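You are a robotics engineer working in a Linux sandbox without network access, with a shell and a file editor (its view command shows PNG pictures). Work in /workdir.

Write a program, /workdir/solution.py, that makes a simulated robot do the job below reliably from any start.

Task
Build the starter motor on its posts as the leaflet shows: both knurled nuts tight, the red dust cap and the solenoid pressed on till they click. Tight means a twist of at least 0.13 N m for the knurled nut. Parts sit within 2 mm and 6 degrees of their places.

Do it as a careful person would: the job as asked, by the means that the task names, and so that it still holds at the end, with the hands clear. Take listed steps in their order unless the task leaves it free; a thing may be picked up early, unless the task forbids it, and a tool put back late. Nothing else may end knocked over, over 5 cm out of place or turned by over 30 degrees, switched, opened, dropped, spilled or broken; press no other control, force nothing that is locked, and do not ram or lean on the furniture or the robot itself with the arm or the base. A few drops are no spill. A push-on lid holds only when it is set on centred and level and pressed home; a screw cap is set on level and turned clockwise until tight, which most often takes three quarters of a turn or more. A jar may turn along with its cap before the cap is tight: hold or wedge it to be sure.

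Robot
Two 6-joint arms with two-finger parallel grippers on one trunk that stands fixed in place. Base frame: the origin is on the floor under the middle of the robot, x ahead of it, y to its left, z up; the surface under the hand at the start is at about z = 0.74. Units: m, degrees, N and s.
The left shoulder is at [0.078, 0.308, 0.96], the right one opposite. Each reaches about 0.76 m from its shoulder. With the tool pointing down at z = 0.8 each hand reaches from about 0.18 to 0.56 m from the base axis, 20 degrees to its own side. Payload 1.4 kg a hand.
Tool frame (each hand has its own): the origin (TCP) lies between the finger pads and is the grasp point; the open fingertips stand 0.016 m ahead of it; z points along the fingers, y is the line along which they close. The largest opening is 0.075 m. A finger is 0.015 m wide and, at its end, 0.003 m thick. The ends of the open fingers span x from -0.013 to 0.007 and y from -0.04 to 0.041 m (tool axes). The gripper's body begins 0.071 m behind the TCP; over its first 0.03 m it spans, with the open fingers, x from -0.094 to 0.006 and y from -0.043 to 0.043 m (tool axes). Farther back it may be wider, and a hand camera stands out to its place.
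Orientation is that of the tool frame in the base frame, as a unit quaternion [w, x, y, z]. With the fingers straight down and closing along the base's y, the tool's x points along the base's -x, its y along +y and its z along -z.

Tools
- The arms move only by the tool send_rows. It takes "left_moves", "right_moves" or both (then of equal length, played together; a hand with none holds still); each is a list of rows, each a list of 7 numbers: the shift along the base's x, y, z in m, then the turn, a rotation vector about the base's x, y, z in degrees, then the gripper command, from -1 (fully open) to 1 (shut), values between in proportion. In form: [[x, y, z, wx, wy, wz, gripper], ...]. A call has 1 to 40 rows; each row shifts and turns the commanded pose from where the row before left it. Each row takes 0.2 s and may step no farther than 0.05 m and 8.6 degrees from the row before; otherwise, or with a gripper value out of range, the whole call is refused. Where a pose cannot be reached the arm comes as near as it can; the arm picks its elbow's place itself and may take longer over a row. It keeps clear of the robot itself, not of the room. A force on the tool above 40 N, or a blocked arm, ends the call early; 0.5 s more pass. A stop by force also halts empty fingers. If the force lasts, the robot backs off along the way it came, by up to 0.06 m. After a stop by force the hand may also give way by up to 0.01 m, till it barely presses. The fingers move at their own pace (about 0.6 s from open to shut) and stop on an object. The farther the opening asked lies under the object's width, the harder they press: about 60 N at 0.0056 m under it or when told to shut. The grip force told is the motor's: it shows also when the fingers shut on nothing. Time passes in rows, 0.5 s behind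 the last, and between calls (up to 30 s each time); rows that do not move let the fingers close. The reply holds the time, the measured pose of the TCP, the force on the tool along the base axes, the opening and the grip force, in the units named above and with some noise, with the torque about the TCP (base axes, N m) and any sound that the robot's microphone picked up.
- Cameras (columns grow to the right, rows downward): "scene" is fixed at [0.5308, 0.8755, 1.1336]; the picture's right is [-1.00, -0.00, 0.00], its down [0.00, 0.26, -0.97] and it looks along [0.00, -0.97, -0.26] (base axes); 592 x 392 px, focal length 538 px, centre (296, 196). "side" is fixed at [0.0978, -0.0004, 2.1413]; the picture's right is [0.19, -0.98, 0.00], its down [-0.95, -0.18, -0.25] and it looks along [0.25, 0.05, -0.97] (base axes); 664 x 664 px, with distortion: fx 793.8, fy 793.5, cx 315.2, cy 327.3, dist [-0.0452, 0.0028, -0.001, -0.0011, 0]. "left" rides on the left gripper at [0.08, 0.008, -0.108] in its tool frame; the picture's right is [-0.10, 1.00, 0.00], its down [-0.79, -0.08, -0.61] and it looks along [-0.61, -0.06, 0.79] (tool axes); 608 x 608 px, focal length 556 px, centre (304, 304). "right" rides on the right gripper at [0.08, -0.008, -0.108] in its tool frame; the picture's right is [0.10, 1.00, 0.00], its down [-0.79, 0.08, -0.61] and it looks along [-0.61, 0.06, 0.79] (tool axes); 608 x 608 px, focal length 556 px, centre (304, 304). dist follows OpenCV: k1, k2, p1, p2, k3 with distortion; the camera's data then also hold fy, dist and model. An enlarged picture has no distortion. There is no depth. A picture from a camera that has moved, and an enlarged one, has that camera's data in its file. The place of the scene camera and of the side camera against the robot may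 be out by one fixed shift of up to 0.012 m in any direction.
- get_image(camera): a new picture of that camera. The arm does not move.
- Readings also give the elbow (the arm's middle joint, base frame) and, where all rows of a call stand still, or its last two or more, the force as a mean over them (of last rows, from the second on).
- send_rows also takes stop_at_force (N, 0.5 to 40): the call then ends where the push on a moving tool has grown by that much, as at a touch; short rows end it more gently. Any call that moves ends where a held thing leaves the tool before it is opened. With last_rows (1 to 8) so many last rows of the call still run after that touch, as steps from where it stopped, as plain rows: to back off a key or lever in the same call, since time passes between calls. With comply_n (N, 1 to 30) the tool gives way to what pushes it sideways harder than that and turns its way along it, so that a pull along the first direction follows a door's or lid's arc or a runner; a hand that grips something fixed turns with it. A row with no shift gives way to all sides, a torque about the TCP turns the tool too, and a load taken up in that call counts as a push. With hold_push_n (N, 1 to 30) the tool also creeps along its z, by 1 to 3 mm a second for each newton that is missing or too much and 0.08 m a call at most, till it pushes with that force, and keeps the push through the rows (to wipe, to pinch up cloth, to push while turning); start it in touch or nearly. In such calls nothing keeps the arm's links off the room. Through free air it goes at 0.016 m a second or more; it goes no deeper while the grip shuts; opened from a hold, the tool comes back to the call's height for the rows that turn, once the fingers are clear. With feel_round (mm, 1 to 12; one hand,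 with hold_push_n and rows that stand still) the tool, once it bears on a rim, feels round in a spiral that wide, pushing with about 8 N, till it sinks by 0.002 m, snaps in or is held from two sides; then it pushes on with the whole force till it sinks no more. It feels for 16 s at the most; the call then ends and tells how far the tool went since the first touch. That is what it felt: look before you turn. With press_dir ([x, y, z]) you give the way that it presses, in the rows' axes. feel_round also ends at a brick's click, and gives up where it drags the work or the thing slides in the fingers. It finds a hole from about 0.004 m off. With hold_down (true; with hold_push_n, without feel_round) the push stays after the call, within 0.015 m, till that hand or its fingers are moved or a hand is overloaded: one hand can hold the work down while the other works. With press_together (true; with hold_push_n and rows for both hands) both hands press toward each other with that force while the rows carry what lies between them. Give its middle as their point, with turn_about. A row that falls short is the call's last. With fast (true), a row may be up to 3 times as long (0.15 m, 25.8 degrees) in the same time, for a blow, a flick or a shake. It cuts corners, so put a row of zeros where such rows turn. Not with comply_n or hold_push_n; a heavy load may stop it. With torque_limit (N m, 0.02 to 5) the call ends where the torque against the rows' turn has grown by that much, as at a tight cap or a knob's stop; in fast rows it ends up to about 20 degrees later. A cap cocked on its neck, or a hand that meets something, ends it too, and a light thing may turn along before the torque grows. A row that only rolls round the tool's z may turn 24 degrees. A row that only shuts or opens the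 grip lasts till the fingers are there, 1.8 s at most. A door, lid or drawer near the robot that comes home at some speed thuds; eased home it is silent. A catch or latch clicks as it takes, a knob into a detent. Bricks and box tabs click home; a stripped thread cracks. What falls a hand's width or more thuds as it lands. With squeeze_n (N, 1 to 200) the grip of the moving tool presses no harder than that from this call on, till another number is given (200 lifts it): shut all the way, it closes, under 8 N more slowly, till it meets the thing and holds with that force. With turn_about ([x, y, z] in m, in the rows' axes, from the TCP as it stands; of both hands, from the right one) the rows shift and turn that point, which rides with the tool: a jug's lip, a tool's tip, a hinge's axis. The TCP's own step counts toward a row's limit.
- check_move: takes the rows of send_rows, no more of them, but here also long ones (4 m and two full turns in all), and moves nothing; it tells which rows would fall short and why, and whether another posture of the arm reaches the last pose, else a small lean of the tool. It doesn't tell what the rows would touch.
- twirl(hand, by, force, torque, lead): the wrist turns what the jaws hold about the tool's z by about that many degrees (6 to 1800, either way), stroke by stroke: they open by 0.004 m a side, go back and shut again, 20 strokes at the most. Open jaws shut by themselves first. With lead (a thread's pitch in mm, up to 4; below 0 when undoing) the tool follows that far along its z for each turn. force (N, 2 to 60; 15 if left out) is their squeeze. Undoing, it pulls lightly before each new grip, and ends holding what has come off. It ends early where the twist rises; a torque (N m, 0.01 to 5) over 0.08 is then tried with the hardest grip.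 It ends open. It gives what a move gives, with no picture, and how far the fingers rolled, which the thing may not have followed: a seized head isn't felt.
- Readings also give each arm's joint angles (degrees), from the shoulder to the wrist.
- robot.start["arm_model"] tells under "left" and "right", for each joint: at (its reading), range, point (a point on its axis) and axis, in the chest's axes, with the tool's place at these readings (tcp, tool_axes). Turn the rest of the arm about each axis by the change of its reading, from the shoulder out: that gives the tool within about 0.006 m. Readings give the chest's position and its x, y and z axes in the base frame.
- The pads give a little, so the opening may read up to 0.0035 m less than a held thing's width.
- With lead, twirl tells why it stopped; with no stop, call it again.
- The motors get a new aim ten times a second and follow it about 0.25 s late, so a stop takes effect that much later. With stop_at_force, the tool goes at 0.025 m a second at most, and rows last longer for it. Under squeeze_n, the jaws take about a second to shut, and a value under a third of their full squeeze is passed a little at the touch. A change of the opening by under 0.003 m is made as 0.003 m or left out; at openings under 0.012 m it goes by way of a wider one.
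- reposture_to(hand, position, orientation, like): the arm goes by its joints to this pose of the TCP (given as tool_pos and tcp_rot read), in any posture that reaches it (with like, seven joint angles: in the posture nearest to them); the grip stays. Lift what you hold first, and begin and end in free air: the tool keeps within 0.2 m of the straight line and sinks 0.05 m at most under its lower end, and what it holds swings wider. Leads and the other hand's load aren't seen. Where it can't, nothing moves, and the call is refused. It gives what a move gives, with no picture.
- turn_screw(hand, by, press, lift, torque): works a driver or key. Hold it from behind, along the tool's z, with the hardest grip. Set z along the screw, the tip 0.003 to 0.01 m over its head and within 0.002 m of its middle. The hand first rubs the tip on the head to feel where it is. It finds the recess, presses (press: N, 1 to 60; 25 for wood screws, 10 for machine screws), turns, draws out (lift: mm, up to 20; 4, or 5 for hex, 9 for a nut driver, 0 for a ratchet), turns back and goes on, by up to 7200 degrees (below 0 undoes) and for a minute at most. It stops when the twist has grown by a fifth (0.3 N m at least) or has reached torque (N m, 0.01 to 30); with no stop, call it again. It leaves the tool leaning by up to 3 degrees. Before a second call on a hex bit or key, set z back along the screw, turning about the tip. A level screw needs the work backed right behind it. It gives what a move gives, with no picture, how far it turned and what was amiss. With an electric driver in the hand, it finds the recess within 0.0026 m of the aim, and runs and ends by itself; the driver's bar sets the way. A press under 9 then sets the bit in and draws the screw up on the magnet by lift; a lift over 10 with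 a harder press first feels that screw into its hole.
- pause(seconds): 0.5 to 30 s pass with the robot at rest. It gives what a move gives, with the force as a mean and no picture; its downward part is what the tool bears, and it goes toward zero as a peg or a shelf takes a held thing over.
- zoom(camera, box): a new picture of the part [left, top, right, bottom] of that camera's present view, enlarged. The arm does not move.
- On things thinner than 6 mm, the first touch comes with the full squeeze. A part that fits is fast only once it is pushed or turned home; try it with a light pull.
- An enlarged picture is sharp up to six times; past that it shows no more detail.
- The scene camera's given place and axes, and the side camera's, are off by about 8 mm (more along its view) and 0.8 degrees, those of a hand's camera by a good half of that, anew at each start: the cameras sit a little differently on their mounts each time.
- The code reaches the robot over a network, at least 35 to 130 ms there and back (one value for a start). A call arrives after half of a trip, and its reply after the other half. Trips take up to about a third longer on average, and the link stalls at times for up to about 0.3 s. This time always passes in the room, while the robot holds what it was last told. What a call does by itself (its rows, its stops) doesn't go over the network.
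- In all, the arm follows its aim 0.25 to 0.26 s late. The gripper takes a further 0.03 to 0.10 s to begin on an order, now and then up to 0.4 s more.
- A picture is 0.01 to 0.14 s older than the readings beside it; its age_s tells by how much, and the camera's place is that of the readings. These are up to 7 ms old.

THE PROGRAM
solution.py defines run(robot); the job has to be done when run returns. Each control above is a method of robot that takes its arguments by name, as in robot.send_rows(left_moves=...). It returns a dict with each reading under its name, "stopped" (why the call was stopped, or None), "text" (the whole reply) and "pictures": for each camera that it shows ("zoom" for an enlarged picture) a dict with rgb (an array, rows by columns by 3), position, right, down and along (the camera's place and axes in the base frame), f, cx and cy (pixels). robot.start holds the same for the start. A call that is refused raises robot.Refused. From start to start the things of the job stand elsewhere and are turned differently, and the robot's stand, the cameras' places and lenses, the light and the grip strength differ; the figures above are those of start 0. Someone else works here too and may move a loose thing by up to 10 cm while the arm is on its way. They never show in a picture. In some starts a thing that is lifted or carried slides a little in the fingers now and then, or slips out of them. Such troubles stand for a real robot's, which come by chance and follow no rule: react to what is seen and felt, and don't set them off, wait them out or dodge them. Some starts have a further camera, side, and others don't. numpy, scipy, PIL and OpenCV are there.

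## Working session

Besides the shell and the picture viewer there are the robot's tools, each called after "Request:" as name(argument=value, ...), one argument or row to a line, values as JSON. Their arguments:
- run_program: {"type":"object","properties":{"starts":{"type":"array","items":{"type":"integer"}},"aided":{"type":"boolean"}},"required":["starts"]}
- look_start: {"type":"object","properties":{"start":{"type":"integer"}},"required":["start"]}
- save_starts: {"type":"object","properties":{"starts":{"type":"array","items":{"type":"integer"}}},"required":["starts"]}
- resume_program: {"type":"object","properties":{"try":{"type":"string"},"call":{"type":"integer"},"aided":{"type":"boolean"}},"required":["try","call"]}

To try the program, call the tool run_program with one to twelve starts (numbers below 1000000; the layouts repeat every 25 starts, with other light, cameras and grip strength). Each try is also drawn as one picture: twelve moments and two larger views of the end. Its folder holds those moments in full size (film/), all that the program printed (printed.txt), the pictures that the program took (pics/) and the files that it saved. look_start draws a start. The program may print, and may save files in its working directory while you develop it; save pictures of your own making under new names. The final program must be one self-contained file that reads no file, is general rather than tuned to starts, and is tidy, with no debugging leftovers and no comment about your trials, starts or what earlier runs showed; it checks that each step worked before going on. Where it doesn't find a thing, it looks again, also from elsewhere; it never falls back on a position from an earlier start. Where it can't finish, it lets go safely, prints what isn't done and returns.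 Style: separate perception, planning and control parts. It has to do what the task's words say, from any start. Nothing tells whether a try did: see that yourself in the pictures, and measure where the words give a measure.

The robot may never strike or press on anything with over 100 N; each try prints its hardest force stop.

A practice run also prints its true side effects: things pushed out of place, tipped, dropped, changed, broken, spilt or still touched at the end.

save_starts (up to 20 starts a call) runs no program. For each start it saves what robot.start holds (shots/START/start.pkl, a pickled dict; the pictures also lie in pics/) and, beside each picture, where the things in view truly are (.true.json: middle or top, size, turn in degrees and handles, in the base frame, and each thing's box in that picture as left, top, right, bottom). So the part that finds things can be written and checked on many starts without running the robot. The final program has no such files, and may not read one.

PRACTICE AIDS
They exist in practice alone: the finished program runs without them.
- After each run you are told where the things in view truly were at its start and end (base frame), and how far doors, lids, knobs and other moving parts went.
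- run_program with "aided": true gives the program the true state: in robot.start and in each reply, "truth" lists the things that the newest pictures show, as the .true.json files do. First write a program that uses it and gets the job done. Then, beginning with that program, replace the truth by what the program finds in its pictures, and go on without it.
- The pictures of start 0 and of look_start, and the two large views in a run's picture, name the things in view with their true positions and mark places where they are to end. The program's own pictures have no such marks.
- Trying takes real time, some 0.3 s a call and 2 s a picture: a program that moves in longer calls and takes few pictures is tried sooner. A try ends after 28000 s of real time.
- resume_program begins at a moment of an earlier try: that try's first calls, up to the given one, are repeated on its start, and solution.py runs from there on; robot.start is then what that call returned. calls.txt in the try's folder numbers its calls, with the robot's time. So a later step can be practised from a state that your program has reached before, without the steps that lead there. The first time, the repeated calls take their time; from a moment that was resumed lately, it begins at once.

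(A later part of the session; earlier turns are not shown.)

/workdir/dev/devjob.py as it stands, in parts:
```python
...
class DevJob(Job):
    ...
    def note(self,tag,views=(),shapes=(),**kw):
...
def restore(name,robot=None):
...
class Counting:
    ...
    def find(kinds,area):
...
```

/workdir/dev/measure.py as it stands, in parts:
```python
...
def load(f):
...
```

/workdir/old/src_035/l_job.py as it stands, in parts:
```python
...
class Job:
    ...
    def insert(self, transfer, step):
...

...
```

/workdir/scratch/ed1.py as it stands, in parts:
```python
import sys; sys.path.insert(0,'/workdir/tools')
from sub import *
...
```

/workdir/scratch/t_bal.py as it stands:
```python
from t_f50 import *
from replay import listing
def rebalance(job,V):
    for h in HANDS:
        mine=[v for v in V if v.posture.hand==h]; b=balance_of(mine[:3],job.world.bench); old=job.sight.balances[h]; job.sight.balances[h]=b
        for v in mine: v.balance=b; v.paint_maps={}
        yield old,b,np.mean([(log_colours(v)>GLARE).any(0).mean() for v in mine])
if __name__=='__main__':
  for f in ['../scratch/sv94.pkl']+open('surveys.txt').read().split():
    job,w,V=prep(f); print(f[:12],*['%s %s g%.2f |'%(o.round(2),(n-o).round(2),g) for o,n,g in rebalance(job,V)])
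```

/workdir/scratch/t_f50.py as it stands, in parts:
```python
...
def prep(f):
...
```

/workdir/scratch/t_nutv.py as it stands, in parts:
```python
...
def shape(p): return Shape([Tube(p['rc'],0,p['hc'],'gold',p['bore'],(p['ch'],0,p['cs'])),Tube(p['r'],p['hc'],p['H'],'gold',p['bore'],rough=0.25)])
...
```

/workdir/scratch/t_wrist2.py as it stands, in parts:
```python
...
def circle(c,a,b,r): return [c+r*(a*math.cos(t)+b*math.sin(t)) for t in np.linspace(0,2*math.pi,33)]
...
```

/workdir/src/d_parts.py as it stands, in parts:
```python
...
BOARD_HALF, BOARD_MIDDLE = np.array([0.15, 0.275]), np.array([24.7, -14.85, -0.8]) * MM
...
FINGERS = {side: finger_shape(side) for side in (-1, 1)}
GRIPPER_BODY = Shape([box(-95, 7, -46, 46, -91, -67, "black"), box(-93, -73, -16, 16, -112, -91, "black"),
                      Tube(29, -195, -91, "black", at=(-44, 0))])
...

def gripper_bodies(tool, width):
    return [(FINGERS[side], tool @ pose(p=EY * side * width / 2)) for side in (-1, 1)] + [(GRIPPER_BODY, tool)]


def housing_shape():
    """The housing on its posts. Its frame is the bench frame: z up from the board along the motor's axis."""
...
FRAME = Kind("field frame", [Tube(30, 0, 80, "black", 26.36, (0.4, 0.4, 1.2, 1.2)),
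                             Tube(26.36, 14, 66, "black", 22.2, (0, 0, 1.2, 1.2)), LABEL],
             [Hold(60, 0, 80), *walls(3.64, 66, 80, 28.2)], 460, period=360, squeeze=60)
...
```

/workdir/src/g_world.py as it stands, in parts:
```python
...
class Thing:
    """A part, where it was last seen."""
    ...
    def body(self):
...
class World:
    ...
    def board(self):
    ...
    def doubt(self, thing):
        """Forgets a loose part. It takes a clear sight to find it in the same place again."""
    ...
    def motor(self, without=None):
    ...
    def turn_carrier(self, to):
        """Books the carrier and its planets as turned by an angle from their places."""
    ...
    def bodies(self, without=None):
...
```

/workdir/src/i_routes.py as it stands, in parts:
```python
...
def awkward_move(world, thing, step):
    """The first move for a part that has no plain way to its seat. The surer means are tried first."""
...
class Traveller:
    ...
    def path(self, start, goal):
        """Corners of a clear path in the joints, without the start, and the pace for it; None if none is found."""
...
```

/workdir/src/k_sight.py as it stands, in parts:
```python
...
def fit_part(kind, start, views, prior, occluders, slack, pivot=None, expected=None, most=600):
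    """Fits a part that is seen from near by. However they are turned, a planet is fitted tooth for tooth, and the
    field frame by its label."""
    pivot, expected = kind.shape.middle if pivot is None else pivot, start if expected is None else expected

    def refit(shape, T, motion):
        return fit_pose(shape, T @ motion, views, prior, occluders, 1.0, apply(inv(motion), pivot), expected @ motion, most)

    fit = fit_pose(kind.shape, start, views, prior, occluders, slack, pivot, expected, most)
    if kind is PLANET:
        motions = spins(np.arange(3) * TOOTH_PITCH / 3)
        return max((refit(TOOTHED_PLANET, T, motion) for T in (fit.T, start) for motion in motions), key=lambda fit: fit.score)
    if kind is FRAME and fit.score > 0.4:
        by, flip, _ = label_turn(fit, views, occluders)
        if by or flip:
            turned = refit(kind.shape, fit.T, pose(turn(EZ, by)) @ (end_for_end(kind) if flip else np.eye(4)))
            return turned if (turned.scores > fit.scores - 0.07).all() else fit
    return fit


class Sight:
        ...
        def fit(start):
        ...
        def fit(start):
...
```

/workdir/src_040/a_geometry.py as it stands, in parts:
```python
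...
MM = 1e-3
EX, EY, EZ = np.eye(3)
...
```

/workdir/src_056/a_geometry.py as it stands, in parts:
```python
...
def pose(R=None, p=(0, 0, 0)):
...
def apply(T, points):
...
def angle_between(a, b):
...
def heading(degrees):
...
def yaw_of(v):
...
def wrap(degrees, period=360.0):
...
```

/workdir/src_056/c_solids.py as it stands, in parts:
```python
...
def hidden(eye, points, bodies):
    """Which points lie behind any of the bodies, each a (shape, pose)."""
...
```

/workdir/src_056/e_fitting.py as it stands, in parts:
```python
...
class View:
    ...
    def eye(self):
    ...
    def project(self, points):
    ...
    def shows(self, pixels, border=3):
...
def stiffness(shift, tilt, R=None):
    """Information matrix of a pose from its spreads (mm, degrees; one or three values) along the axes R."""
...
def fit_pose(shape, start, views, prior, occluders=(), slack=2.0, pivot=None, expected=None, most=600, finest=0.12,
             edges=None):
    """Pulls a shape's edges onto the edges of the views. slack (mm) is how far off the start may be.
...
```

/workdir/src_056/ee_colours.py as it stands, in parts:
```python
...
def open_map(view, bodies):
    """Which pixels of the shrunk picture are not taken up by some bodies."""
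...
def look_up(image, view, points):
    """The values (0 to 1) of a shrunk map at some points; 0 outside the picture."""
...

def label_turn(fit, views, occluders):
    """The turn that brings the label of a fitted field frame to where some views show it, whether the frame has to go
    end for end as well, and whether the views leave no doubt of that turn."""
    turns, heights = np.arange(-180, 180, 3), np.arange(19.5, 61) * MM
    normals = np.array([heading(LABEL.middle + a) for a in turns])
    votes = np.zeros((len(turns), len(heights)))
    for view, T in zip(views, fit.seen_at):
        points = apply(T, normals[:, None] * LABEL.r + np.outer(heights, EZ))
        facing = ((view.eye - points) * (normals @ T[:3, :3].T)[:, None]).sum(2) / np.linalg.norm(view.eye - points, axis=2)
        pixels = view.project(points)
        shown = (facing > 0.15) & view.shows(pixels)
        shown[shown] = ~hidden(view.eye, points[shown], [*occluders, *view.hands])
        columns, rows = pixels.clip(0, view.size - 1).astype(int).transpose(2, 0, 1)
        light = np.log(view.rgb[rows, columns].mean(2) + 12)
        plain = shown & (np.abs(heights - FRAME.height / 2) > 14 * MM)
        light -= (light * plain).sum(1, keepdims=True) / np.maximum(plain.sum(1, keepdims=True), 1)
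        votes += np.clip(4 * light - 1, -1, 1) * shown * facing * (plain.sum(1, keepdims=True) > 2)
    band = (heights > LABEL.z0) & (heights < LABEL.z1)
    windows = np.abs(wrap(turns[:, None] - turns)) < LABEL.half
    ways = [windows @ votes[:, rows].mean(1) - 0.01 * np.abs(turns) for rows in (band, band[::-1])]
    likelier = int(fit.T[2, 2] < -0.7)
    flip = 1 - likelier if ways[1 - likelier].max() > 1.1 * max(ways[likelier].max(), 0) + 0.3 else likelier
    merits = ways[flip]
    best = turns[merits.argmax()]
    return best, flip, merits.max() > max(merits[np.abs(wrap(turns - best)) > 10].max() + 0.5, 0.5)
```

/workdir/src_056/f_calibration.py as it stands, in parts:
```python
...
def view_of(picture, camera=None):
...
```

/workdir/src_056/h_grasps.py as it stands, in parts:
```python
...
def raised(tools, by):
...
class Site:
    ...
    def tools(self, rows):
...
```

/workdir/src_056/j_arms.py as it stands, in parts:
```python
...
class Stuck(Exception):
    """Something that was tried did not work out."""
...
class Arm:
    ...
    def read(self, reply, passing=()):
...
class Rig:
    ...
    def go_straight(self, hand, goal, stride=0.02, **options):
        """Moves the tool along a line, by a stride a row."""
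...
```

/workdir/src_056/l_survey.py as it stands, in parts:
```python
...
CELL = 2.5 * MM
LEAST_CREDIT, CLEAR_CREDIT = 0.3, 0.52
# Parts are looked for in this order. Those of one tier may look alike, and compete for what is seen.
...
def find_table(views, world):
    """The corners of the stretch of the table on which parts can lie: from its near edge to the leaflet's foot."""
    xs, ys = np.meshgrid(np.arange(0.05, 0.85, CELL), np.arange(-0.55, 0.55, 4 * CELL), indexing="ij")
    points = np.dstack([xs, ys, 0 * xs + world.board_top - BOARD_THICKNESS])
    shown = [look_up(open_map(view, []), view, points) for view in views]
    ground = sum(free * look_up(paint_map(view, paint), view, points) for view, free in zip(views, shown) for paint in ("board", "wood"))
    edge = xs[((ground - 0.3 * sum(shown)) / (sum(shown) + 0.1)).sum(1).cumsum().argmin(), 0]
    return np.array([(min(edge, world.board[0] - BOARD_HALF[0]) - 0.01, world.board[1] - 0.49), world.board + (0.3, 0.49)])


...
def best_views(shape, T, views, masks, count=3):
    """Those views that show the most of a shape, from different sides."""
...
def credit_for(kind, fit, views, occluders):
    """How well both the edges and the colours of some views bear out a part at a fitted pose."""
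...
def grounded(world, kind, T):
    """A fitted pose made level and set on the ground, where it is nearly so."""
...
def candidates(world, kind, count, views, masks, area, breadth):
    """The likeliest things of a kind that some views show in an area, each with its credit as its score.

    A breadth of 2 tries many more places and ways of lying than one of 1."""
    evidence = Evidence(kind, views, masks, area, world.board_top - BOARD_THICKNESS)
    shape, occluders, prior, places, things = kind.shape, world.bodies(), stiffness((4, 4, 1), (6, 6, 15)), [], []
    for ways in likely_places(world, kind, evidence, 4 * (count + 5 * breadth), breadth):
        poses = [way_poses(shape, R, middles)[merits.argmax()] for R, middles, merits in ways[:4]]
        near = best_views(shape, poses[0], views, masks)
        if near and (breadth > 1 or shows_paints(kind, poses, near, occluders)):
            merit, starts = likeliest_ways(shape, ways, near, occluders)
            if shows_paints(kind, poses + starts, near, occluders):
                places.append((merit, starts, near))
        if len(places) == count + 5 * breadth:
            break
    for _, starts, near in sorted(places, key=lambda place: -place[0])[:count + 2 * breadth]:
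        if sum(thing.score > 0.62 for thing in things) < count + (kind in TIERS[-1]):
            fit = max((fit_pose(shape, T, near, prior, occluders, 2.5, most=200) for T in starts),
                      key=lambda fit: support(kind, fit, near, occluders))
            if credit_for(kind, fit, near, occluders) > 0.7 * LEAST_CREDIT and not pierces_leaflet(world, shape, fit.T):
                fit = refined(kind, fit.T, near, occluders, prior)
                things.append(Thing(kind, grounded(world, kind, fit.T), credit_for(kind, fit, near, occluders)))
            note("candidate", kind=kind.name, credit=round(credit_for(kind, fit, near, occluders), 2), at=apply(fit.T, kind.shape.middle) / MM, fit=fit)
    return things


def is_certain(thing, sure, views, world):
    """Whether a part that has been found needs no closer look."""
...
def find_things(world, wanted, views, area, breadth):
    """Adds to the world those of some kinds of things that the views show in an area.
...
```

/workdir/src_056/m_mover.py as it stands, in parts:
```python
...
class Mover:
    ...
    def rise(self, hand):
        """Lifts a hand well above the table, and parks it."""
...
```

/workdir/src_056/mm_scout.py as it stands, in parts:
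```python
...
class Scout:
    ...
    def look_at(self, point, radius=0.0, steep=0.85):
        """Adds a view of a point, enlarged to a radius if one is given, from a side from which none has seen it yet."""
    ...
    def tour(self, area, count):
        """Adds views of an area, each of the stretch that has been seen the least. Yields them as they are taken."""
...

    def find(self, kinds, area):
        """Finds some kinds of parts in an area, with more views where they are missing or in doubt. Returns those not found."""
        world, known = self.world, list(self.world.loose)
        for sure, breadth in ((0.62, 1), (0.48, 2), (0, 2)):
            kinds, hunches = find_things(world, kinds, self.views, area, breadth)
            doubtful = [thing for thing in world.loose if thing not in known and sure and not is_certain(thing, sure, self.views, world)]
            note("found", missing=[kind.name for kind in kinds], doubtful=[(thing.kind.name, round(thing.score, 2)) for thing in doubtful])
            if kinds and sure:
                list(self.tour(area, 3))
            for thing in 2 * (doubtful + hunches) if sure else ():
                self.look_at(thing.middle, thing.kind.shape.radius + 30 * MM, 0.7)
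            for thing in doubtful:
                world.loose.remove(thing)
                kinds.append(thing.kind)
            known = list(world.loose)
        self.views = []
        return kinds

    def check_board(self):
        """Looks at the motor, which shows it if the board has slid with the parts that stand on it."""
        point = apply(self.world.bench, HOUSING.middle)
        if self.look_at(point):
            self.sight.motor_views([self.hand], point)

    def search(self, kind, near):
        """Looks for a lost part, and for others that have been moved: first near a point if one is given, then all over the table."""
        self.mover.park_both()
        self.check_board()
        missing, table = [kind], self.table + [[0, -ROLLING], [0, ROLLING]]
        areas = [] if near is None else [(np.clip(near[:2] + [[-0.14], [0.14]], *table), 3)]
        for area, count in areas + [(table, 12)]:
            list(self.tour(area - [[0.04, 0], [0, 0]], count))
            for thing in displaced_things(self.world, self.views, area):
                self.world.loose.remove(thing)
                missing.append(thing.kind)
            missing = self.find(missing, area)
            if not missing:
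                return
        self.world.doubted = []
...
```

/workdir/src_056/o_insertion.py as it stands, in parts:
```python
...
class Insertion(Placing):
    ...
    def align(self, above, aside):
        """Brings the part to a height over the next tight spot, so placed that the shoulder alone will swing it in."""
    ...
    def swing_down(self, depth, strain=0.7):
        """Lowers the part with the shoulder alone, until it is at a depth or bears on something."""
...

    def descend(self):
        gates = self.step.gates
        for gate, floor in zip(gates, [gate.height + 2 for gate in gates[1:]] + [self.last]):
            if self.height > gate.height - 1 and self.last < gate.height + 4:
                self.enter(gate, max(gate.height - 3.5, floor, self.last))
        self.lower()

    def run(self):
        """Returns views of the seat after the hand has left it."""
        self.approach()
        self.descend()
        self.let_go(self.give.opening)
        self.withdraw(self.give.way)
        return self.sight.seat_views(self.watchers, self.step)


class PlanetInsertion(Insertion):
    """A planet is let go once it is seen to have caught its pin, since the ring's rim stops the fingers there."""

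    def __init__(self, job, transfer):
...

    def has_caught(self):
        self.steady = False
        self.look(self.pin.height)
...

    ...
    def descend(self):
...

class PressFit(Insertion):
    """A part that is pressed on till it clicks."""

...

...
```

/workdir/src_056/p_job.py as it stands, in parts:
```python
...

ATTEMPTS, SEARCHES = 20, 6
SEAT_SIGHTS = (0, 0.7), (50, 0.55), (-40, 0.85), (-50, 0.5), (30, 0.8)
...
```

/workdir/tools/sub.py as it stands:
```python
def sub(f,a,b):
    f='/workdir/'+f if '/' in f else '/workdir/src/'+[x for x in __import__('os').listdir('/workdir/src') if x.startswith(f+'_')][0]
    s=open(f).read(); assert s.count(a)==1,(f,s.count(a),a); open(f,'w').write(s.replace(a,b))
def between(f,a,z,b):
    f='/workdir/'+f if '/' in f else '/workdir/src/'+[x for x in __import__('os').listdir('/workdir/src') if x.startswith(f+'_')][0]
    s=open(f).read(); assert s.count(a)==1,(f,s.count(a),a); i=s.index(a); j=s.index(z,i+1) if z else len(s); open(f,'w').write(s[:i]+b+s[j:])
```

```bash
cd /workdir/scratch; cat > t_ph5.py <<'E'
from t_f50 import *
from PIL import Image
def ov(v,p=None):
    im=(255*(v.rgb/255.)**0.6).astype(np.uint8).copy()
    m=cv2.resize(open_map(v,[]),(608,608))
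    cv2.drawContours(im,cv2.findContours((m<128).astype(np.uint8),cv2.RETR_LIST,cv2.CHAIN_APPROX_NONE)[0],-1,(255,0,0),1)
    if p is not None: cv2.circle(im,tuple(v.project(p).astype(int).tolist()),22,(0,255,0),1)
    return cv2.resize(im,(500,500),interpolation=cv2.INTER_AREA)
job,w,V=prep('058_start123/find066.pkl')
tiles=[ov(V[12],np.array([156,-342,748])*MM),ov(V[7])]
job,w,V=prep('058_start115/find064.pkl'); p=np.array([274,565,745])*MM
tiles+=[ov(v,p) for v in V if v.shows(v.project(p)) and look_up(open_map(v,[]),v,p[None])[0]>0.5][:1]
Image.fromarray(np.hstack(tiles)).save('ph123d.png')
E
python3 t_ph5.py; sed -n 12,26p ../src/d_parts.py
```

```text
def finger_shape(side):
    """A finger in the tool frame, its pad at y = 0. Each section gives z, front x, back x and thickness."""
    outlines = [[(front, 0, z), (front, side * thick, z), (back, side * thick, z), (back, 0, z)]
                for z, front, back, thick in FINGER_SECTIONS]
    return Shape([Block(a, b, "black") for a, b in zip(outlines, outlines[1:])])


FINGERS = {side: finger_shape(side) for side in (-1, 1)}
GRIPPER_BODY = Shape([box(-95, 7, -46, 46, -91, -67, "black"), box(-93, -73, -16, 16, -112, -91, "black"),
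                      Tube(29, -195, -91, "black", at=(-44, 0))])
TRUNK = Shape([box(-100, 149, y, y + 145, 790, 875, "black") for y in range(-435, 435, 145)])
CAMERA_BODY = Shape([box(-20, 76, -12, 12, -131, -119, "black"),
                     Block(*([(x, y, z) for x, z in ((89, -105), (104, -120), (85, -139), (70, -124))]
                             for y in (-22, 22)), "black")])
```

View /workdir/scratch/ph123d.png

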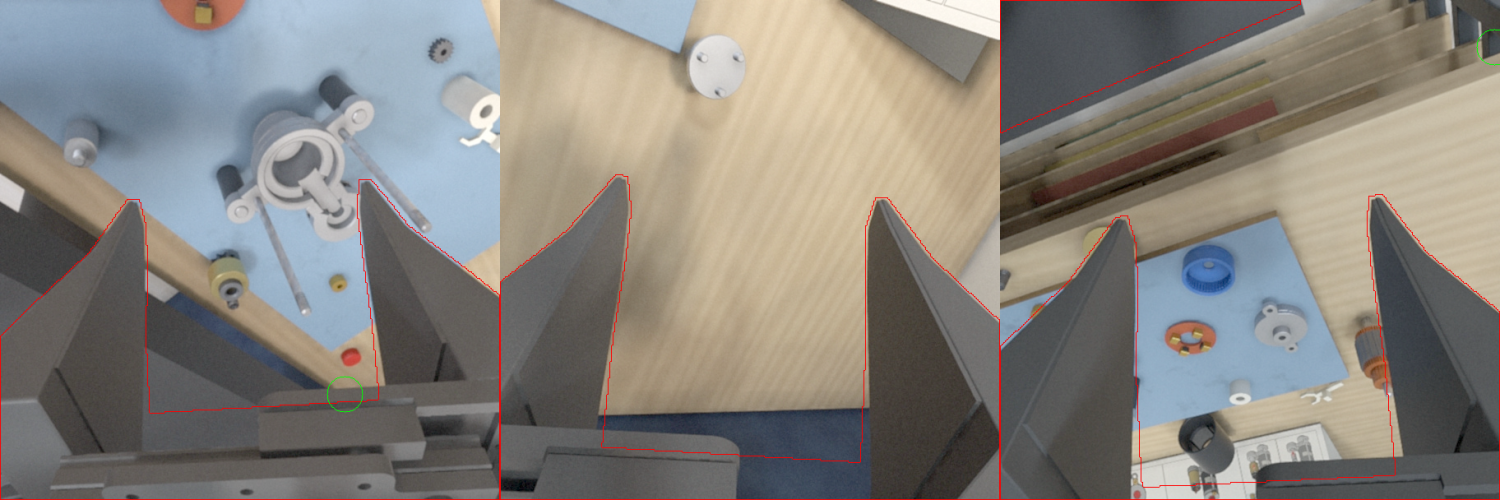

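```bash
cd /workdir; grep -n "gripper_bodies\|GRIPPER_BODY" src/*.py | cut -c1-170; cat > scratch/ed2.py <<'E'
import sys; sys.path.insert(0,'/workdir/tools')
from sub import *
sub('d','''def gripper_bodies(tool, width):
    return [(FINGERS[side], tool @ pose(p=EY * side * width / 2)) for side in (-1, 1)] + [(GRIPPER_BODY, tool)]
''','''def gripper_bodies(tool, width):
    """A hand as far as it hides things. The fingers' slides stand a little ahead of its body."""
    fingers = [(FINGERS[side], tool @ pose(p=EY * side * width / 2)) for side in (-1, 1)]
    return fingers + [(GRIPPER_BODY, tool @ pose(p=EZ * 4 * MM))]
''')
sub('l','''world.board[0] - BOARD_HALF[0]) - 0.01,''','''world.board[0] - BOARD_HALF[0]) - 0.005,''')
sub('l','''                things.append(Thing(kind, grounded(world, kind, fit.T), credit_for(kind, fit, near, occluders)))
''','''                credit = credit_for(kind, fit, near, occluders)
                things.append(Thing(kind, grounded(world, kind, fit.T), credit if len(near) > 1 else min(credit, ONE_VIEW_CREDIT)))
''')
sub('l','''LEAST_CREDIT, CLEAR_CREDIT = 0.3, 0.52''','''LEAST_CREDIT, ONE_VIEW_CREDIT, CLEAR_CREDIT = 0.3, 0.45, 0.52''')
sub('mm','''            missing = self.find(missing, area)
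            if not missing:
''','''            missing = self.find(missing, area, 0 if area is table else ONE_VIEW_CREDIT)
            if not missing:
''')
between('mm','    def find(self, kinds, area):','    def check_board','''    def find(self, kinds, area, least=0.0):
        """Finds some kinds of parts in an area, with more views where they are missing or in doubt. Returns those not
        found with more than a least credit."""
        world, known = self.world, list(self.world.loose)
        for sure, breadth, last in ((0.62, 1, False), (0.48, 2, False), (least, 2, True)):
            kinds, hunches = find_things(world, kinds, self.views, area, breadth)
            doubtful = [thing for thing in world.loose if thing not in known and sure and not is_certain(thing, sure, self.views, world)]
            note("found", missing=[kind.name for kind in kinds], doubtful=[(thing.kind.name, round(thing.score, 2)) for thing in doubtful])
            if kinds and not last:
                list(self.tour(area, 3))
            for thing in () if last else 2 * (doubtful + hunches):
                self.look_at(thing.middle, thing.kind.shape.radius + 30 * MM, 0.7)
            for thing in doubtful:
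                world.loose.remove(thing)
                kinds.append(thing.kind)
            known = list(world.loose)
        self.views = []
        return kinds

''')
between('o','''    def descend(self):
        for attempt in range(16):''','class PressFit','''    def descend(self):
        strain = 0.45
        for attempt in range(16):
            self.gate = self.rim if self.height > self.rim.height - 0.5 else self.pin
            above = self.gate.height + 2.5
            if self.height < above - 1.3:
                self.rise(above - self.height)
            self.align(above, heading(137 * attempt) * 0.35 * (attempt > 3))
            before = self.height
            self.swing_down(self.pin.height + 2 if self.gate is self.rim else self.last - 1, strain)
            if self.height < self.pin.height + 0.2 and self.has_caught() and self.turn_carrier():
                return
            if self.height > max(before - 0.5, above - 1.3):
                strain = min(strain + 0.25, 1.2)
                self.rise(1.5)
        raise Stuck("the planet gear does not catch its pin")


''')
sub('o','''    def has_caught(self):''','''    def rise(self, by):
        self.rig.go_straight(self.hand, raised(self.tool, EZ * by * MM), 0.004, rest=1)

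    def has_caught(self):''')
sub('p','ATTEMPTS, SEARCHES = 20, 6','ATTEMPTS, SEARCHES = 28, 8')
E
python3 scratch/ed2.py; grep -n "def find\|Scout.find\|\.find" dev/devjob.py; grep -n "left the tool" runs/057_start121/calls.txt | cut -c1-200; cat tools/piclist.py | head -20
```

```text
src/d_parts.py:20:GRIPPER_BODY = Shape([box(-95, 7, -46, 46, -91, -67, "black"), box(-93, -73, -16, 16, -112, -91, "black"),
src/d_parts.py:28:def gripper_bodies(tool, width):
src/d_parts.py:29:    return [(FINGERS[side], tool @ pose(p=EY * side * width / 2)) for side in (-1, 1)] + [(GRIPPER_BODY, tool)]
src/i_routes.py:164:            shunned = [body for tool in tools for body in gripper_bodies(tool, FULL_OPENING) + [(CAMERA_BODY, tool)]]
src/j_arms.py:140:        return gripper_bodies(tool, arm.width) + held
src/k_sight.py:47:        occluders = self.world.bodies(without=thing) + gripper_bodies(tool, width) + trunk_before(hand, view.eye)
src/k_sight.py:127:        view.hands = gripper_bodies(self.calibration.tool(view.posture), FULL_OPENING) + view.hands[3:]
src/m_mover.py:98:        occluders = gripper_bodies(tool, self.rig.arms[hand].width) + [(CAMERA_BODY, tool)] + self.world.motor()
80:    def find(kinds,area):
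81:        V=job.scout.views; before=list(job.world.loose); ok=Scout.find(job.scout,kinds,area); loose=job.world.loose; job.world.loose=before
84:    job.build,job.tighten,job.scout.find=build,tighten,find
import sys,glob,json,numpy as np
run,a,b=sys.argv[1],int(sys.argv[2]),int(sys.argv[3]); T={int(l.split()[0]):l.split()[1] for l in open(f'/workdir/runs/{run}/calls.txt')}
out=[]
for f in sorted(glob.glob(f'/workdir/runs/{run}/pics/*.json'),key=lambda f:int(f.split('/')[-1].split('_')[0])):
    n=int(f.split('/')[-1].split('_')[0])
    if a<=n<=b and (len(sys.argv)<5 or 'zoom' in f):
        j=json.load(open(f)); p=np.array(j['position']); d=np.array(j['along'])+np.array(j['right'])*(304-j['cx'])/j['f']+np.array(j['down'])*(304-j['cy'])/j['f']
        g=p+d*(0.75-p[2])/min(d[2],-0.2); out.append('%s@%s f%d(%d,%d)'%(f.split('/')[-1][:-5].replace('_zoom','z'),T.get(n),j['f'],*g[:2]*1000))
print(' '.join(out))
```

```bash
cd /workdir; sed -i 's/def find(kinds,area):/def find(kinds,area,*a):/; s/Scout.find(job.scout,kinds,area)/Scout.find(job.scout,kinds,area,*a)/' dev/devjob.py; head -3 runs/057_start121/calls.txt; grep -n -i "frame" runs/057_start121/*.txt | head; ls runs/057_start121; ls runs/057_start121/pics | wc -l; python3 tools/piclist.py 057_start121 300 2000 z | tr ' ' '\n' | grep z@ | tr '\n' ' ' | cut -c1-1800
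```

```text
1 2.5 s send_rows
2 4.2 s send_rows
3 4.3 s get_image
runs/057_start121/printed.txt:3:Trying again, since the field frame has left the hand.
calls.txt
film
film.png
pics
printed.txt
solution.py
548
300z@559.9 303z@563.4 306z@566.3 309z@569.2 310z@571.1 315z@588.2 323z@602.0 331z@617.1 334z@619.9 354z@646.3 366z@654.4 370z@657.8 389z@691.3 392z@693.6 395z@695.6 402z@700.6 406z@704.1 409z@708.1 410z@710.9 415z@719.0 431z@743.0 436z@747.6 441z@750.8 445z@753.2 448z@755.2 449z@755.3 452z@756.6 456z@760.0 462z@770.5 468z@783.1 474z@792.7 482z@808.3 486z@810.0 491z@814.0 494z@819.6 499z@826.5 505z@842.0 509z@847.2 513z@849.6 527z@872.4 530z@876.7 535z@888.7 552z@913.4 556z@925.9 563z@933.6 567z@936.8 582z@950.9 593z@967.2 635z@1024.5 648z@1035.5 651z@1039.9 656z@1046.1 660z@1053.0 667z@1058.0 685z@1077.0 689z@1081.7 695z@1093.2 698z@1095.0 711z@1104.1 715z@1111.9 731z@1141.4 734z@1143.2 746z@1156.6 753z@1165.2 760z@1180.7 767z@1195.5 771z@1200.0 783z@1224.4 786z@1230.2 793z@1240.2 798z@1246.8 821z@1295.2 842z@1334.4 850z@1347.3 857z@1354.0 877z@1374.3 896z@1399.0 920z@1430.2 936z@1458.6 942z@1467.7 967z@1497.6 973z@1511.4 985z@1524.6 989z@1526.8 995z@1538.6 996z@1539.7 998z@1541.8 1011z@1562.1 1017z@1565.8 1034z@1581.7 1037z@1585.2 1044z@1597.9 1065z@None 1068z@None 1073z@None 1078z@None 1098z@None 
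```

```bash
cd /workdir; grep -n "^LABEL" src/d_parts.py; python3 tools/montage.py scratch/m121.png 8 0.3 $(for n in 462 468 474 482 486 491 494 499 505 509 513 527 530 535 552 556 563 567 582 593 635 648 651 656; do ls runs/057_start121/pics/${n}_zoom.png; done)
```

```text
119:LABEL = Label(30.1, 31.3, 51.6, 180, 48.25)
```

View /workdir/scratch/m121.png

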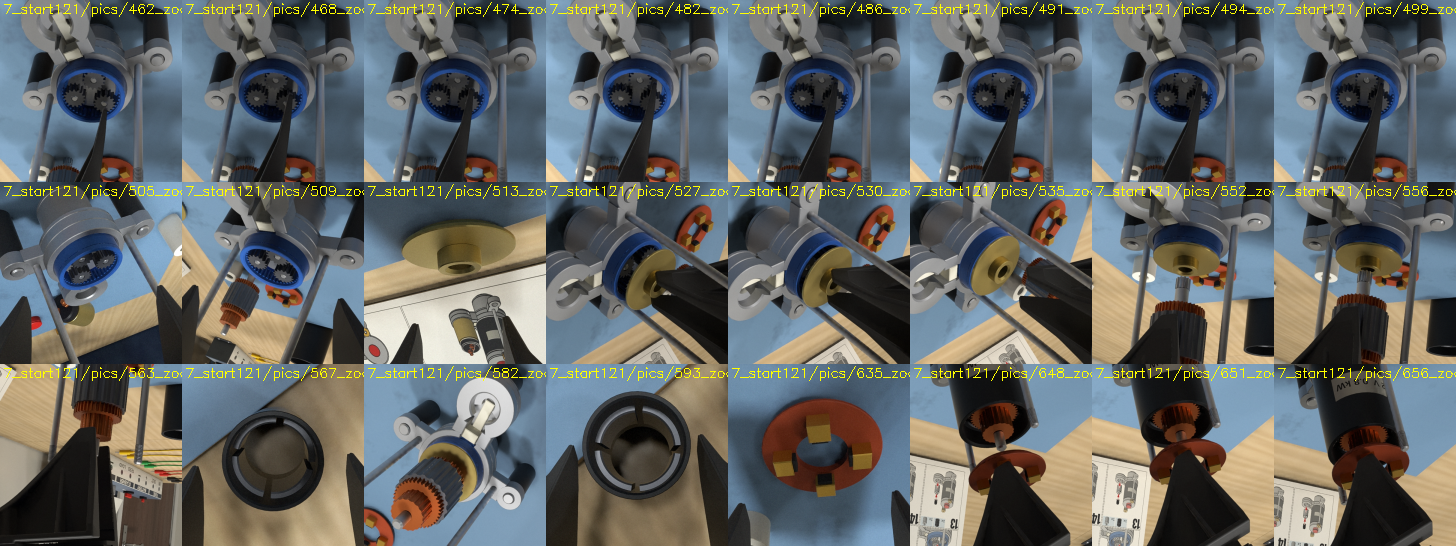

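```bash
cd /workdir; F=$(ls runs/057_start121/pics/*.png | awk -F/ '{split($4,a,"_"); if (a[1]>=583 && a[1]<=634) print a[1], $0}' | sort -n | cut -d' ' -f2); echo $F | wc -w; cd runs/057_start121/pics; python3 /workdir/tools/montage.py /workdir/scratch/m121.png 5 0.5 $(for f in $F; do basename $f; done); cd /workdir; sed -n '/def measure_load/,/def measure_built/p' src/k_sight.py; sed -n '/def seat_views/,/^    def [a-z_]*(self, [a-z]*, v/p' src/k_sight.py | head -12
```

```text
11
    def measure_load(self, hand, views, steady):
        """Measures how a part lies in the hand. Unless it has been steady since the last look, it may have slid far."""
        load, tool = self.rig.arms[hand].load, self.rig.tool(hand)
        kind, expected, pads = load.kind, tool @ load.T, apply(tool, EZ * 10 * MM)
        occluders = self.world.motor()
        prior = stiffness((2, 0.7, 2), (1.5, 4, 2.5), tool[:3, :3])

        def fit(start):
            return fit_part(kind, start, views, prior, occluders, 2.0, apply(inv(start), pads), most=900)

        def merit(found):
            return found.score - 0.004 * angle_between(found.T[:3, 2], expected[:3, 2]) - 4 * gap(found.T, expected)[0]

        best = fit(expected)
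        if not steady and kind in (CARRIER, BRUSH_PLATE):
            turned = max(map(fit, best.T @ spins(wrap(np.arange(12, kind.period, 12), kind.period))), key=lambda found: found.score)
            best, expected = (turned, turned.T) if turned.score > best.score + 0.03 else (best, expected)
        if not steady or best.score < load.score - 0.1:
            shifts = np.array([(x, 0, z) for x in range(-12, 13, 2) for z in range(-10, 19, 2)]) @ tool[:3, :3].T * MM
            poses = poses_near(expected, pads, shifts, [turn(tool[:3, 1], a) for a in range(-24, 25, 4)])
            for start in likeliest_poses(kind.shape, poses, views, occluders, 1.2):
                if gap(start, best.T)[0] > 2 * MM or angle_between(start[:3, 2], best.T[:3, 2]) > 3:
                    best = max(best, fit(start), key=lambda found: merit(found) + 0.03 * (found is best))
        return best

    def measure_seated(self, kind, seat, views):
        """Measures a part that should be on its seat but may have stuck above it, have tipped or have turned."""
        occluders = self.loads() + self.world.motor()
        middle = apply(seat, kind.shape.middle)

        def fit(start):
            return fit_part(kind, start, views, stiffness((1, 1, 2), (2.5, 2.5, 8)), occluders, 1.5)

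        def merit(found):
            return found.score * min(found.count / 60, 1) - 8 * gap(found.T, seat)[0] - 0.003 * angle_between(found.T[:3, 2], EZ)

        starts = [shifted(seat, EZ * up * MM) for up in (0, 3, 6, 10)]
        starts += [seat @ pose(turn(EZ, a)) for a in range(-45, 61, 15) if a and kind in (CARRIER, BRUSH_PLATE)]
        best = max(map(fit, starts), key=merit)
        if best.score < 0.62 or gap(best.T, seat)[0] > 1.5 * MM:
            shifts = np.array(list(itertools.product(range(-6, 7, 2), range(-6, 7, 2), range(0, 15, 2)))) * MM
            turns = [np.eye(3)] + [turn(heading(a), tilt) for tilt in (7, 14) for a in range(0, 360, 45)]
            poses = poses_near(shifted(seat, EZ * 4 * MM), middle + EZ * 4 * MM, shifts - EZ * 4 * MM, turns)
            best = max(best, *map(fit, likeliest_poses(kind.shape, poses, views, occluders, 1.2)), key=merit)
        return best

    def measure_nut(self, nut, views):
        """Measures how high a nut is on its stud. It may have gone down since it was last seen."""
        T, occluders = self.world.bench @ nut.T, self.world.motor(without=nut)
        return max((fit_pose(NUT.shape, shifted(T, -EZ * down * MM), views, stiffness((0.3, 0.3, 2), 1), occluders, 1.0)
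                    for down in (0, 1.5, 3, 4.5, 6)), key=lambda fit: fit.score)

    def measure_built(self, thing, views, turns):
    def seat_views(self, hands, step):
        """Views of the motor with a step's part on it, as is hoped."""
        part = Thing(step.kind, seat_pose(step))
        return self.motor_views(hands, apply(self.world.seat(step), EZ * step.kind.height), without=part)

    def measure_load(self, hand, views, steady):
```

View /workdir/scratch/m121.png

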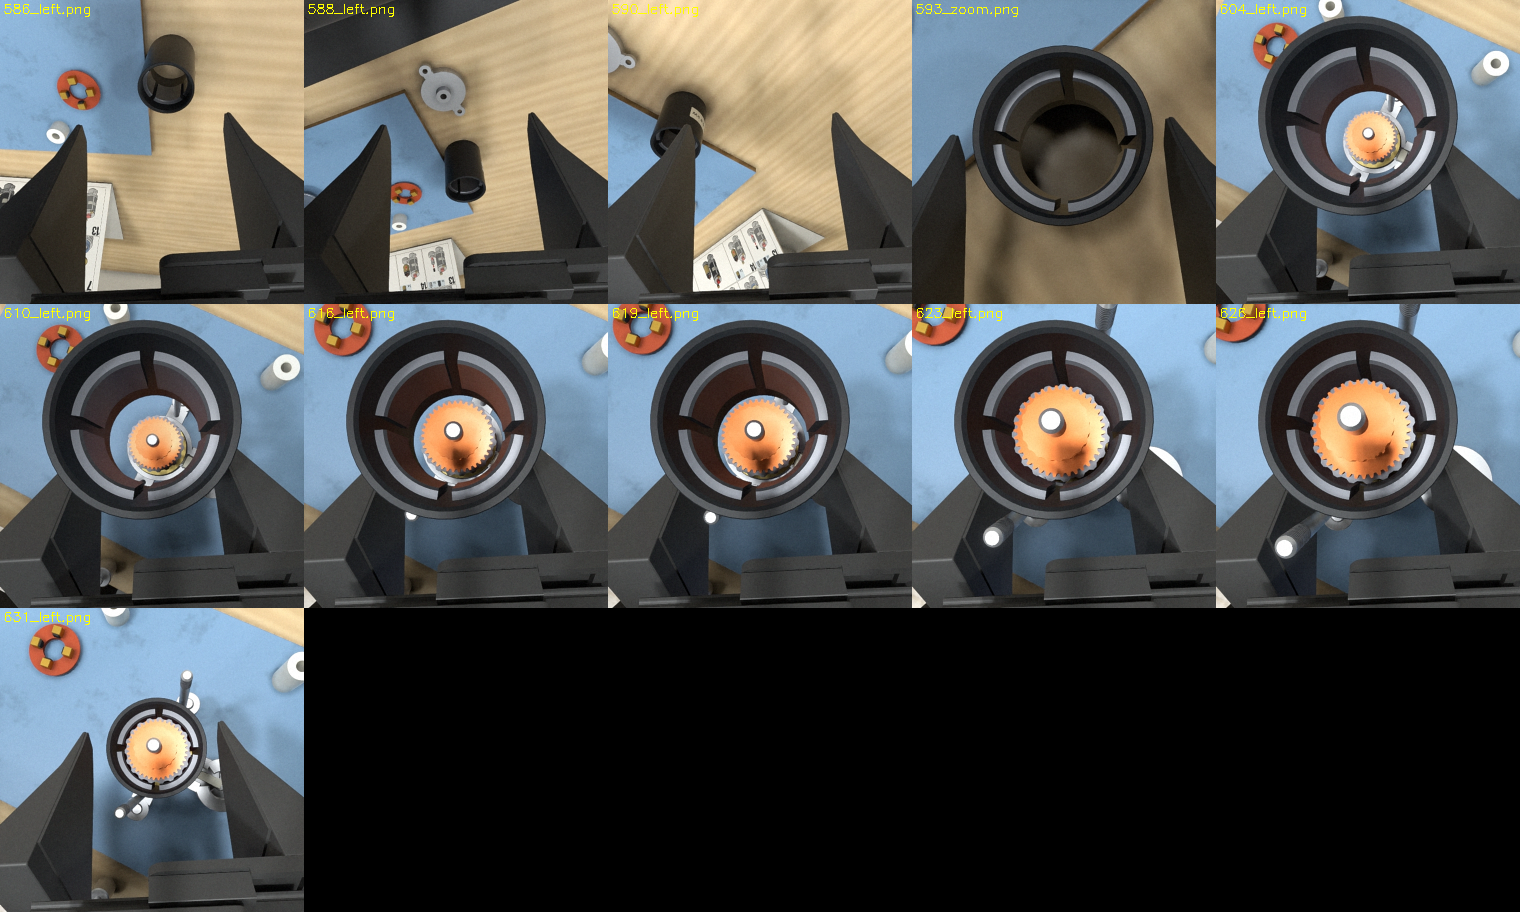

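```bash
cd /workdir; sed -n 118,126p src/d_parts.py; sed -n 8,61p src/c_solids.py; ls runs/057_start121/pics/ | grep -E "^(604|626|631|593)_"; cat runs/057_start121/pics/626_left.json
```

```text
                [Hold(24.6, 71, 87), Hold(42.4, 32, 64), Hold(8, 87, 101)], 480, squeeze=60, stands=False)
LABEL = Label(30.1, 31.3, 51.6, 180, 48.25)
FRAME = Kind("field frame", [Tube(30, 0, 80, "black", 26.36, (0.4, 0.4, 1.2, 1.2)),
                             Tube(26.36, 14, 66, "black", 22.2, (0, 0, 1.2, 1.2)), LABEL],
             [Hold(60, 0, 80), *walls(3.64, 66, 80, 28.2)], 460, period=360, squeeze=60)
BRUSH_PLATE = Kind("brush plate", [Tube(26, 0, 4, "brown", 13.25, (1,)), Tube(30, 4, 6, "brown", 13.25, (0.4, 0.4))]
                   + [box(14.75, 23.75, -5, 5, 6, 14, "gold", yaw=a) for a in QUARTERS]
                   + [box(12.9, 14.75, -3.75, 3.75, 7.5, 13, "black", yaw=a) for a in QUARTERS],
                   [Hold(47.5, 6, 14, turns=QUARTERS), Hold(60, 4, 6)], 30, period=90, lying_tilt=0)
class Tube:
    """A cylinder along z, in mm. Bevels: outer bottom, outer top, inner bottom, inner top.

    notch is the (heading, half angle) of a sector that shows no edges; rough is how uneven the wall is."""

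    def __init__(self, r, z0, z1, paint, bore=0.0, bevels=(), at=(0.0, 0.0), rough=0.0, notch=(0, 0), outline=True):
        self.r, self.z0, self.z1, self.bore = r * MM, z0 * MM, z1 * MM, bore * MM
        self.bevels = [b * MM for b in (tuple(bevels) + (0.0,) * 4)[:4]]
        self.at, self.paint, self.rough, self.outline = np.array(at) * MM, paint, rough * MM, outline
        self.notch = notch

    def placed(self, T):
        """A copy at an upright pose."""
        other = copy.copy(self)
        other.at, other.z0, other.z1 = apply(T, [*self.at, 0])[:2], self.z0 + T[2, 3], self.z1 + T[2, 3]
        other.notch = self.notch[0] + yaw_of(T[:3, 0]), self.notch[1]
        return other

    def profile(self):
        low, high, low_in, high_in = self.bevels
        r, bore, z0, z1 = self.r, self.bore, self.z0, self.z1
        corners = np.array([(bore + low_in, z0), (r - low, z0), (r, z0 + low), (r, z1 - high), (r - high, z1),
                            (bore + high_in, z1), (bore, z1 - high_in), (bore, z0 + low_in)])
        return corners[np.linalg.norm(corners - np.roll(corners, 1, 0), axis=1) > 1e-9]

    def edges(self):
        corners = self.profile()
        for before, (r, z), after in zip(np.roll(corners, 1, 0), corners, np.roll(corners, -1, 0)):
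            if r > 0:
                count = int(np.clip(4 * math.sqrt(r / MM), 7, 22)) * 4
                a = (np.arange(count) + 0.5) * 2 * np.pi / count
                a = a[np.abs(wrap(np.degrees(a) - self.notch[0])) >= self.notch[1]]
                out = np.stack([np.cos(a), np.sin(a), 0 * a], 1)
                faces = [out * d[1] - EZ * d[0] for d in (unit((r, z) - before), unit(after - (r, z)))]
                rough = self.rough if r > (self.r + self.bore) / 2 else 0.0
                yield out * r + [*self.at, z], np.cross(EZ, out), *faces, rough

    def cores(self):
        low, high, low_in, high_in = self.bevels
        hole = self.bore + SKIN if self.bore else 0.0
        ends, inner = max(low, high), max(low_in, high_in)
        yield (*self.at, self.r - SKIN, hole, self.z0 + max(low, low_in) + SKIN, self.z1 - max(high, high_in) - SKIN)
        if ends or inner:
            yield (*self.at, self.r - ends - SKIN, hole + inner, self.z0 + SKIN, self.z1 - SKIN)

    def surface(self):
        corners = self.profile()
        for a, b in zip(corners, np.roll(corners, -1, 0)):
            for r, z in np.linspace(a, b, int(np.linalg.norm(b - a) / (4 * MM)) + 1, endpoint=False):
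                if r > 0 and np.linalg.norm(b - a) > 1.5 * MM:
                    t = np.linspace(0, 2 * np.pi, int(r / (0.65 * MM)) + 4, endpoint=False)
                    yield np.stack([r * np.cos(t), r * np.sin(t), z + 0 * t], 1) + [*self.at, 0]


593_zoom.json
593_zoom.png
604_left.json
604_left.png
626_left.json
626_left.png
631_left.json
631_left.png
{"position": [0.3692, -0.0611, 0.9936], "right": [0.411, -0.9103, -0.0494], "down": [-0.9114, -0.4115, -0.0015], "along": [-0.019, 0.0456, -0.9988], "f": 556.3, "cx": 304.0, "cy": 304.0, "age_s": 0.023}
```

```bash
cd /workdir; cat > scratch/ed3.py <<'E'
import sys; sys.path.insert(0,'/workdir/tools')
from sub import *
sub('ee','''def label_turn(fit, views, occluders):''','''def light_at(view, points, occluders):
    """The logarithm of how bright a view shows some points, and whether it shows them at all."""
    pixels = view.project(points)
    shown = view.shows(pixels)
    shown[shown] = ~hidden(view.eye, points[shown], [*occluders, *view.hands])
    columns, rows = pixels.clip(0, view.size - 1).astype(int).transpose(2, 0, 1)
    return np.log(view.rgb[rows, columns].mean(2) + 12), shown


def gap_turn(fit, views, occluders):
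    """The least turn that brings the four gaps between a fitted field frame's pole shoes to where some views clearly
    show them, or 0."""
    turns = np.arange(0, 360, 1.5)
    ends, votes = np.array([[heading(a) * 24.9 + EZ * z for z in (13.5, 66.5)] for a in turns]) * MM, 0
    for view, T in zip(views, fit.seen_at):
        light, shown = light_at(view, apply(T, ends), [(FRAME.shape, T), *occluders])
        dips = np.min([(np.roll(light, by, 0) - light) * np.roll(shown, by, 0) * shown for by in (-5, 5)], 0)
        votes = votes + np.clip(3 * dips - 0.5, 0, 1).reshape(4, -1, 2).sum((0, 2))
    votes = np.mean([np.roll(votes, by) for by in range(-2, 3)], 0)
    best = votes.argmax()
    return wrap(turns[best], 90) if votes[best] > 1 + 2 * np.roll(votes, -best)[7:-6].max() else 0


def label_turn(fit, views, occluders):''')
between('ee','''        pixels = view.project(points)
        shown = (facing > 0.15)''','''        plain = shown''','''        light, shown = light_at(view, points, occluders)
        shown &= facing > 0.15
''')
sub('k','''        by, flip, _ = label_turn(fit, views, occluders)
''','''        by, flip, sure = label_turn(fit, views, occluders)
        if not sure and (gaps := gap_turn(fit, views, occluders)) is not None:
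            by += wrap(gaps - by, 90)
''')
sub('ee','''    show them, or 0."""''','''    show them, if they do."""''')
sub('ee','''[7:-6].max() else 0''','''[7:-6].max() else None''')
sub('k','''    field frame by its label."""''','''    field frame by its label and its pole shoes."""''')
E
python3 scratch/ed3.py; cd scratch; cat surveys.txt | wc -w; cat > t_gap.py <<'E'
from t_f50 import *
import json,glob
from PIL import Image
def vw(f):
    j=json.load(open(f+'.json')); j['rgb']=np.array(Image.open(f+'.png').convert('RGB')); return view_of(j)
for n,c,r in ((626,(284,230),198),(604,(284,230),198),(631,(313,278),100)):
    v=vw('/workdir/runs/057_start121/pics/%d_left'%n); d=30*MM*v.f/r
    top=apply(v.camera,np.array([(c[0]-304)/v.f,(c[1]-304)/v.f,1])*d); T=pose(np.eye(3),top-EZ*0.08)
    f=fit_pose(FRAME.shape,T,[v],stiffness(5,5),[],3); f=fit_pose(FRAME.shape,f.T,[v],stiffness(5,5),[],1.5); print(n,f.scores,yaw_of(f.T[:3,0]),gap_turn(f,[v],[]),label_turn(f,[v],[]))
for f in open('surveys.txt').read().split()[:40]:
    s0='/workdir/runs/'+f.split('/')[0]+'/s0.pkl'
    if not os.path.exists(s0): continue
    job,w,V=prep(f); w.loose=restore(s0).world.loose; devnote.HOOK[0]=lambda *a,**k:None
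    th=next((t for t in w.loose if t.kind is FRAME),None)
    if th is None: continue
    occ=w.bodies(without=th); near=best_views(FRAME.shape,th.T,V,[open_map(v,w.motor()) for v in V])
    ft=fit_pose(FRAME.shape,th.T,near,stiffness(1,1),occ,1.0)
    print(f[:12],'t%.0f'%angle_between(th.T[:3,2],EZ),[int(x) for x in label_turn(ft,near,occ)],gap_turn(ft,near,occ),end=' | ')
E
time python3 t_gap.py
```

```text
59
626 [0.77] -0.03051896203976032 21.0 (np.int64(0), 0, np.False_)
604 [0.76] -0.003624759915016009 21.0 (np.int64(0), 0, np.False_)
631 [0.72] -0.015798974277253144 24.0 (np.int64(0), 0, np.False_)
040_start11/ t15 [-45, 0, 1] -45.0 | 040_start12/ t0 [0, 0, 1] -1.5 | 040_start16/ t0 [0, 0, 0] -39.0 | 040_start17/ t0 [0, 0, 1] 1.5 | 040_start18/ t0 [0, 0, 1] 0.0 | 040_start19/ t0 [0, 0, 1] None | 040_start21/ t0 [0, 0, 1] 1.5 | 040_start8/f t13 [84, 0, 1] -6.0 | 041_start112 t0 [0, 0, 1] 0.0 | 041_start31/ t13 [0, 0, 1] 0.0 | 041_start33/ t13 [0, 0, 1] 0.0 | 041_start36/ t15 [0, 0, 1] 0.0 | 041_start39/ t0 [0, 0, 1] None | 041_start41/ t180 [24, 1, 1] 27.0 | 041_start42/ t0 [0, 0, 1] 1.5 | 041_start43/ t0 [0, 0, 1] 0.0 | 041_start44/ t0 [0, 0, 1] -1.5 | 041_start47/ t90 [0, 0, 0] None | 041_start48/ t90 [0, 0, 1] None | 043_start25/ t90 [0, 0, 1] None | 043_start26/ t16 [0, 0, 1] -3.0 | 043_start27/ t15 [0, 0, 0] None | 043_start28/ t13 [0, 0, 1] None | 043_start29/ t0 [0, 0, 1] -1.5 | 043_start30/ t0 [0, 0, 1] 0.0 | 043_start32/ t0 [0, 0, 1] None | 043_start34/ t0 [0, 0, 1] 0.0 | 043_start40/ t90 [0, 0, 1] None | 043_start45/ t14 [0, 0, 1] 0.0 | 043_start46/ t0 [0, 0, 1] None | 045_start56/ t13 [0, 0, 1] 0.0 | 045_start58/ t13 [0, 0, 1] 4.5 | 045_start61/ t15 [0, 0, 1] 0.0 | 045_start63/ t5 [15, 0, 0] None | 045_start64/ t0 [0, 0, 1] 1.5 | 045_start66/ t0 [0, 0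, 1] -3.0 | 
real	0m7.367s
user	0m6.967s
sys	0m0.340s
```

```bash
cd /workdir/scratch; cat >> t_sp.py <<'E'
    if tr is None:
        t0=time.time(); tr=awkward_move(w,th,st); print('  awkward',tr and (tr.hand,tr.cost,tr.source.tools(tr.take.index)[:3,2],tr.target.step),time.time()-t0)
E
(python3 t_reg.py 058_start123/find066.pkl 058_start115/find064.pkl 045_start73/find063.pkl 041_start48/find069.pkl 054_start1/find064.pkl > r1.txt 2>&1 &) ; python3 t_sp.py; python3 t_reg.py 054_start4/find063.pkl 054_start6/find056.pkl 056_start24/find061.pkl; sleep 20; cat r1.txt
```

```text
/workdir/runs/040_start23/s16.pkl [338.3   40.27 764.62] [0. 0. 1.] 0.4379495659386926 [321.38  57.74 755.12] 196.14573975708228 [('solenoid', array([ 335., -182.,  775.])), ('return spring', array([338.,  40., 765.]))]
None 10.924652576446533
  awkward None 56.90509796142578
/workdir/runs/041_start48/s16.pkl [175.13 -60.68 750.98] [-0.  0.  1.] 0.5294831598970942 [320.95  57.49 753.48] 195.70907700397686 [('solenoid', array([ 334., -181.,  774.])), ('return spring', array([175., -61., 751.]))]
('left', np.float64(2.3565147760001444), np.float64(1.4773019860591003), False, array([-0.14, -0.  , -0.99])) 1.2260537147521973
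/workdir/runs/045_start73/s16.pkl [173.55 -59.25 752.43] [-0. -0.  1.] 0.7279427174768057 [320.02  57.39 754.93] 194.78194418981002 [('solenoid', array([ 334., -183.,  775.])), ('return spring', array([174., -59., 752.]))]
None 0.7391917705535889
  awkward ('left', np.float64(3.3564772994082555), array([-0.07, -0.  , -1.  ]), None) 1.8453657627105713
054_start4/f leaflet [-0. -0.] table 5.0 | missing [] doubt [] | differ [] 45s
054_start6/f leaflet [0. 0.] table 5.0 | missing [] doubt [] | differ [] 35s
056_start24/ leaflet [-0.  0.] table 5.0 | missing ['solenoid'] doubt [('end bracket', 0.37)] then [] | differ [] 49s
058_start123 leaflet [-0.  0.] table -13.0 | missing ['field frame', 'end bracket'] doubt [('ring gear', 0.54), ('return spring', 0.32)] then ['end bracket'] | differ [('return spring', array([395., 271., 762.]), 0.32)] 58s
058_start115 leaflet [-1.  0.] table 5.0 | missing [] doubt [] | differ [] 47s
045_start73/ leaflet [4. 5.] table 3.0 | missing ['field frame', 'end bracket'] doubt [('solenoid plunger', 0.6)] then [] | differ [] 53s
041_start48/ leaflet [2. 0.] table 3.0 | missing [] doubt [] | differ [] 44s
```

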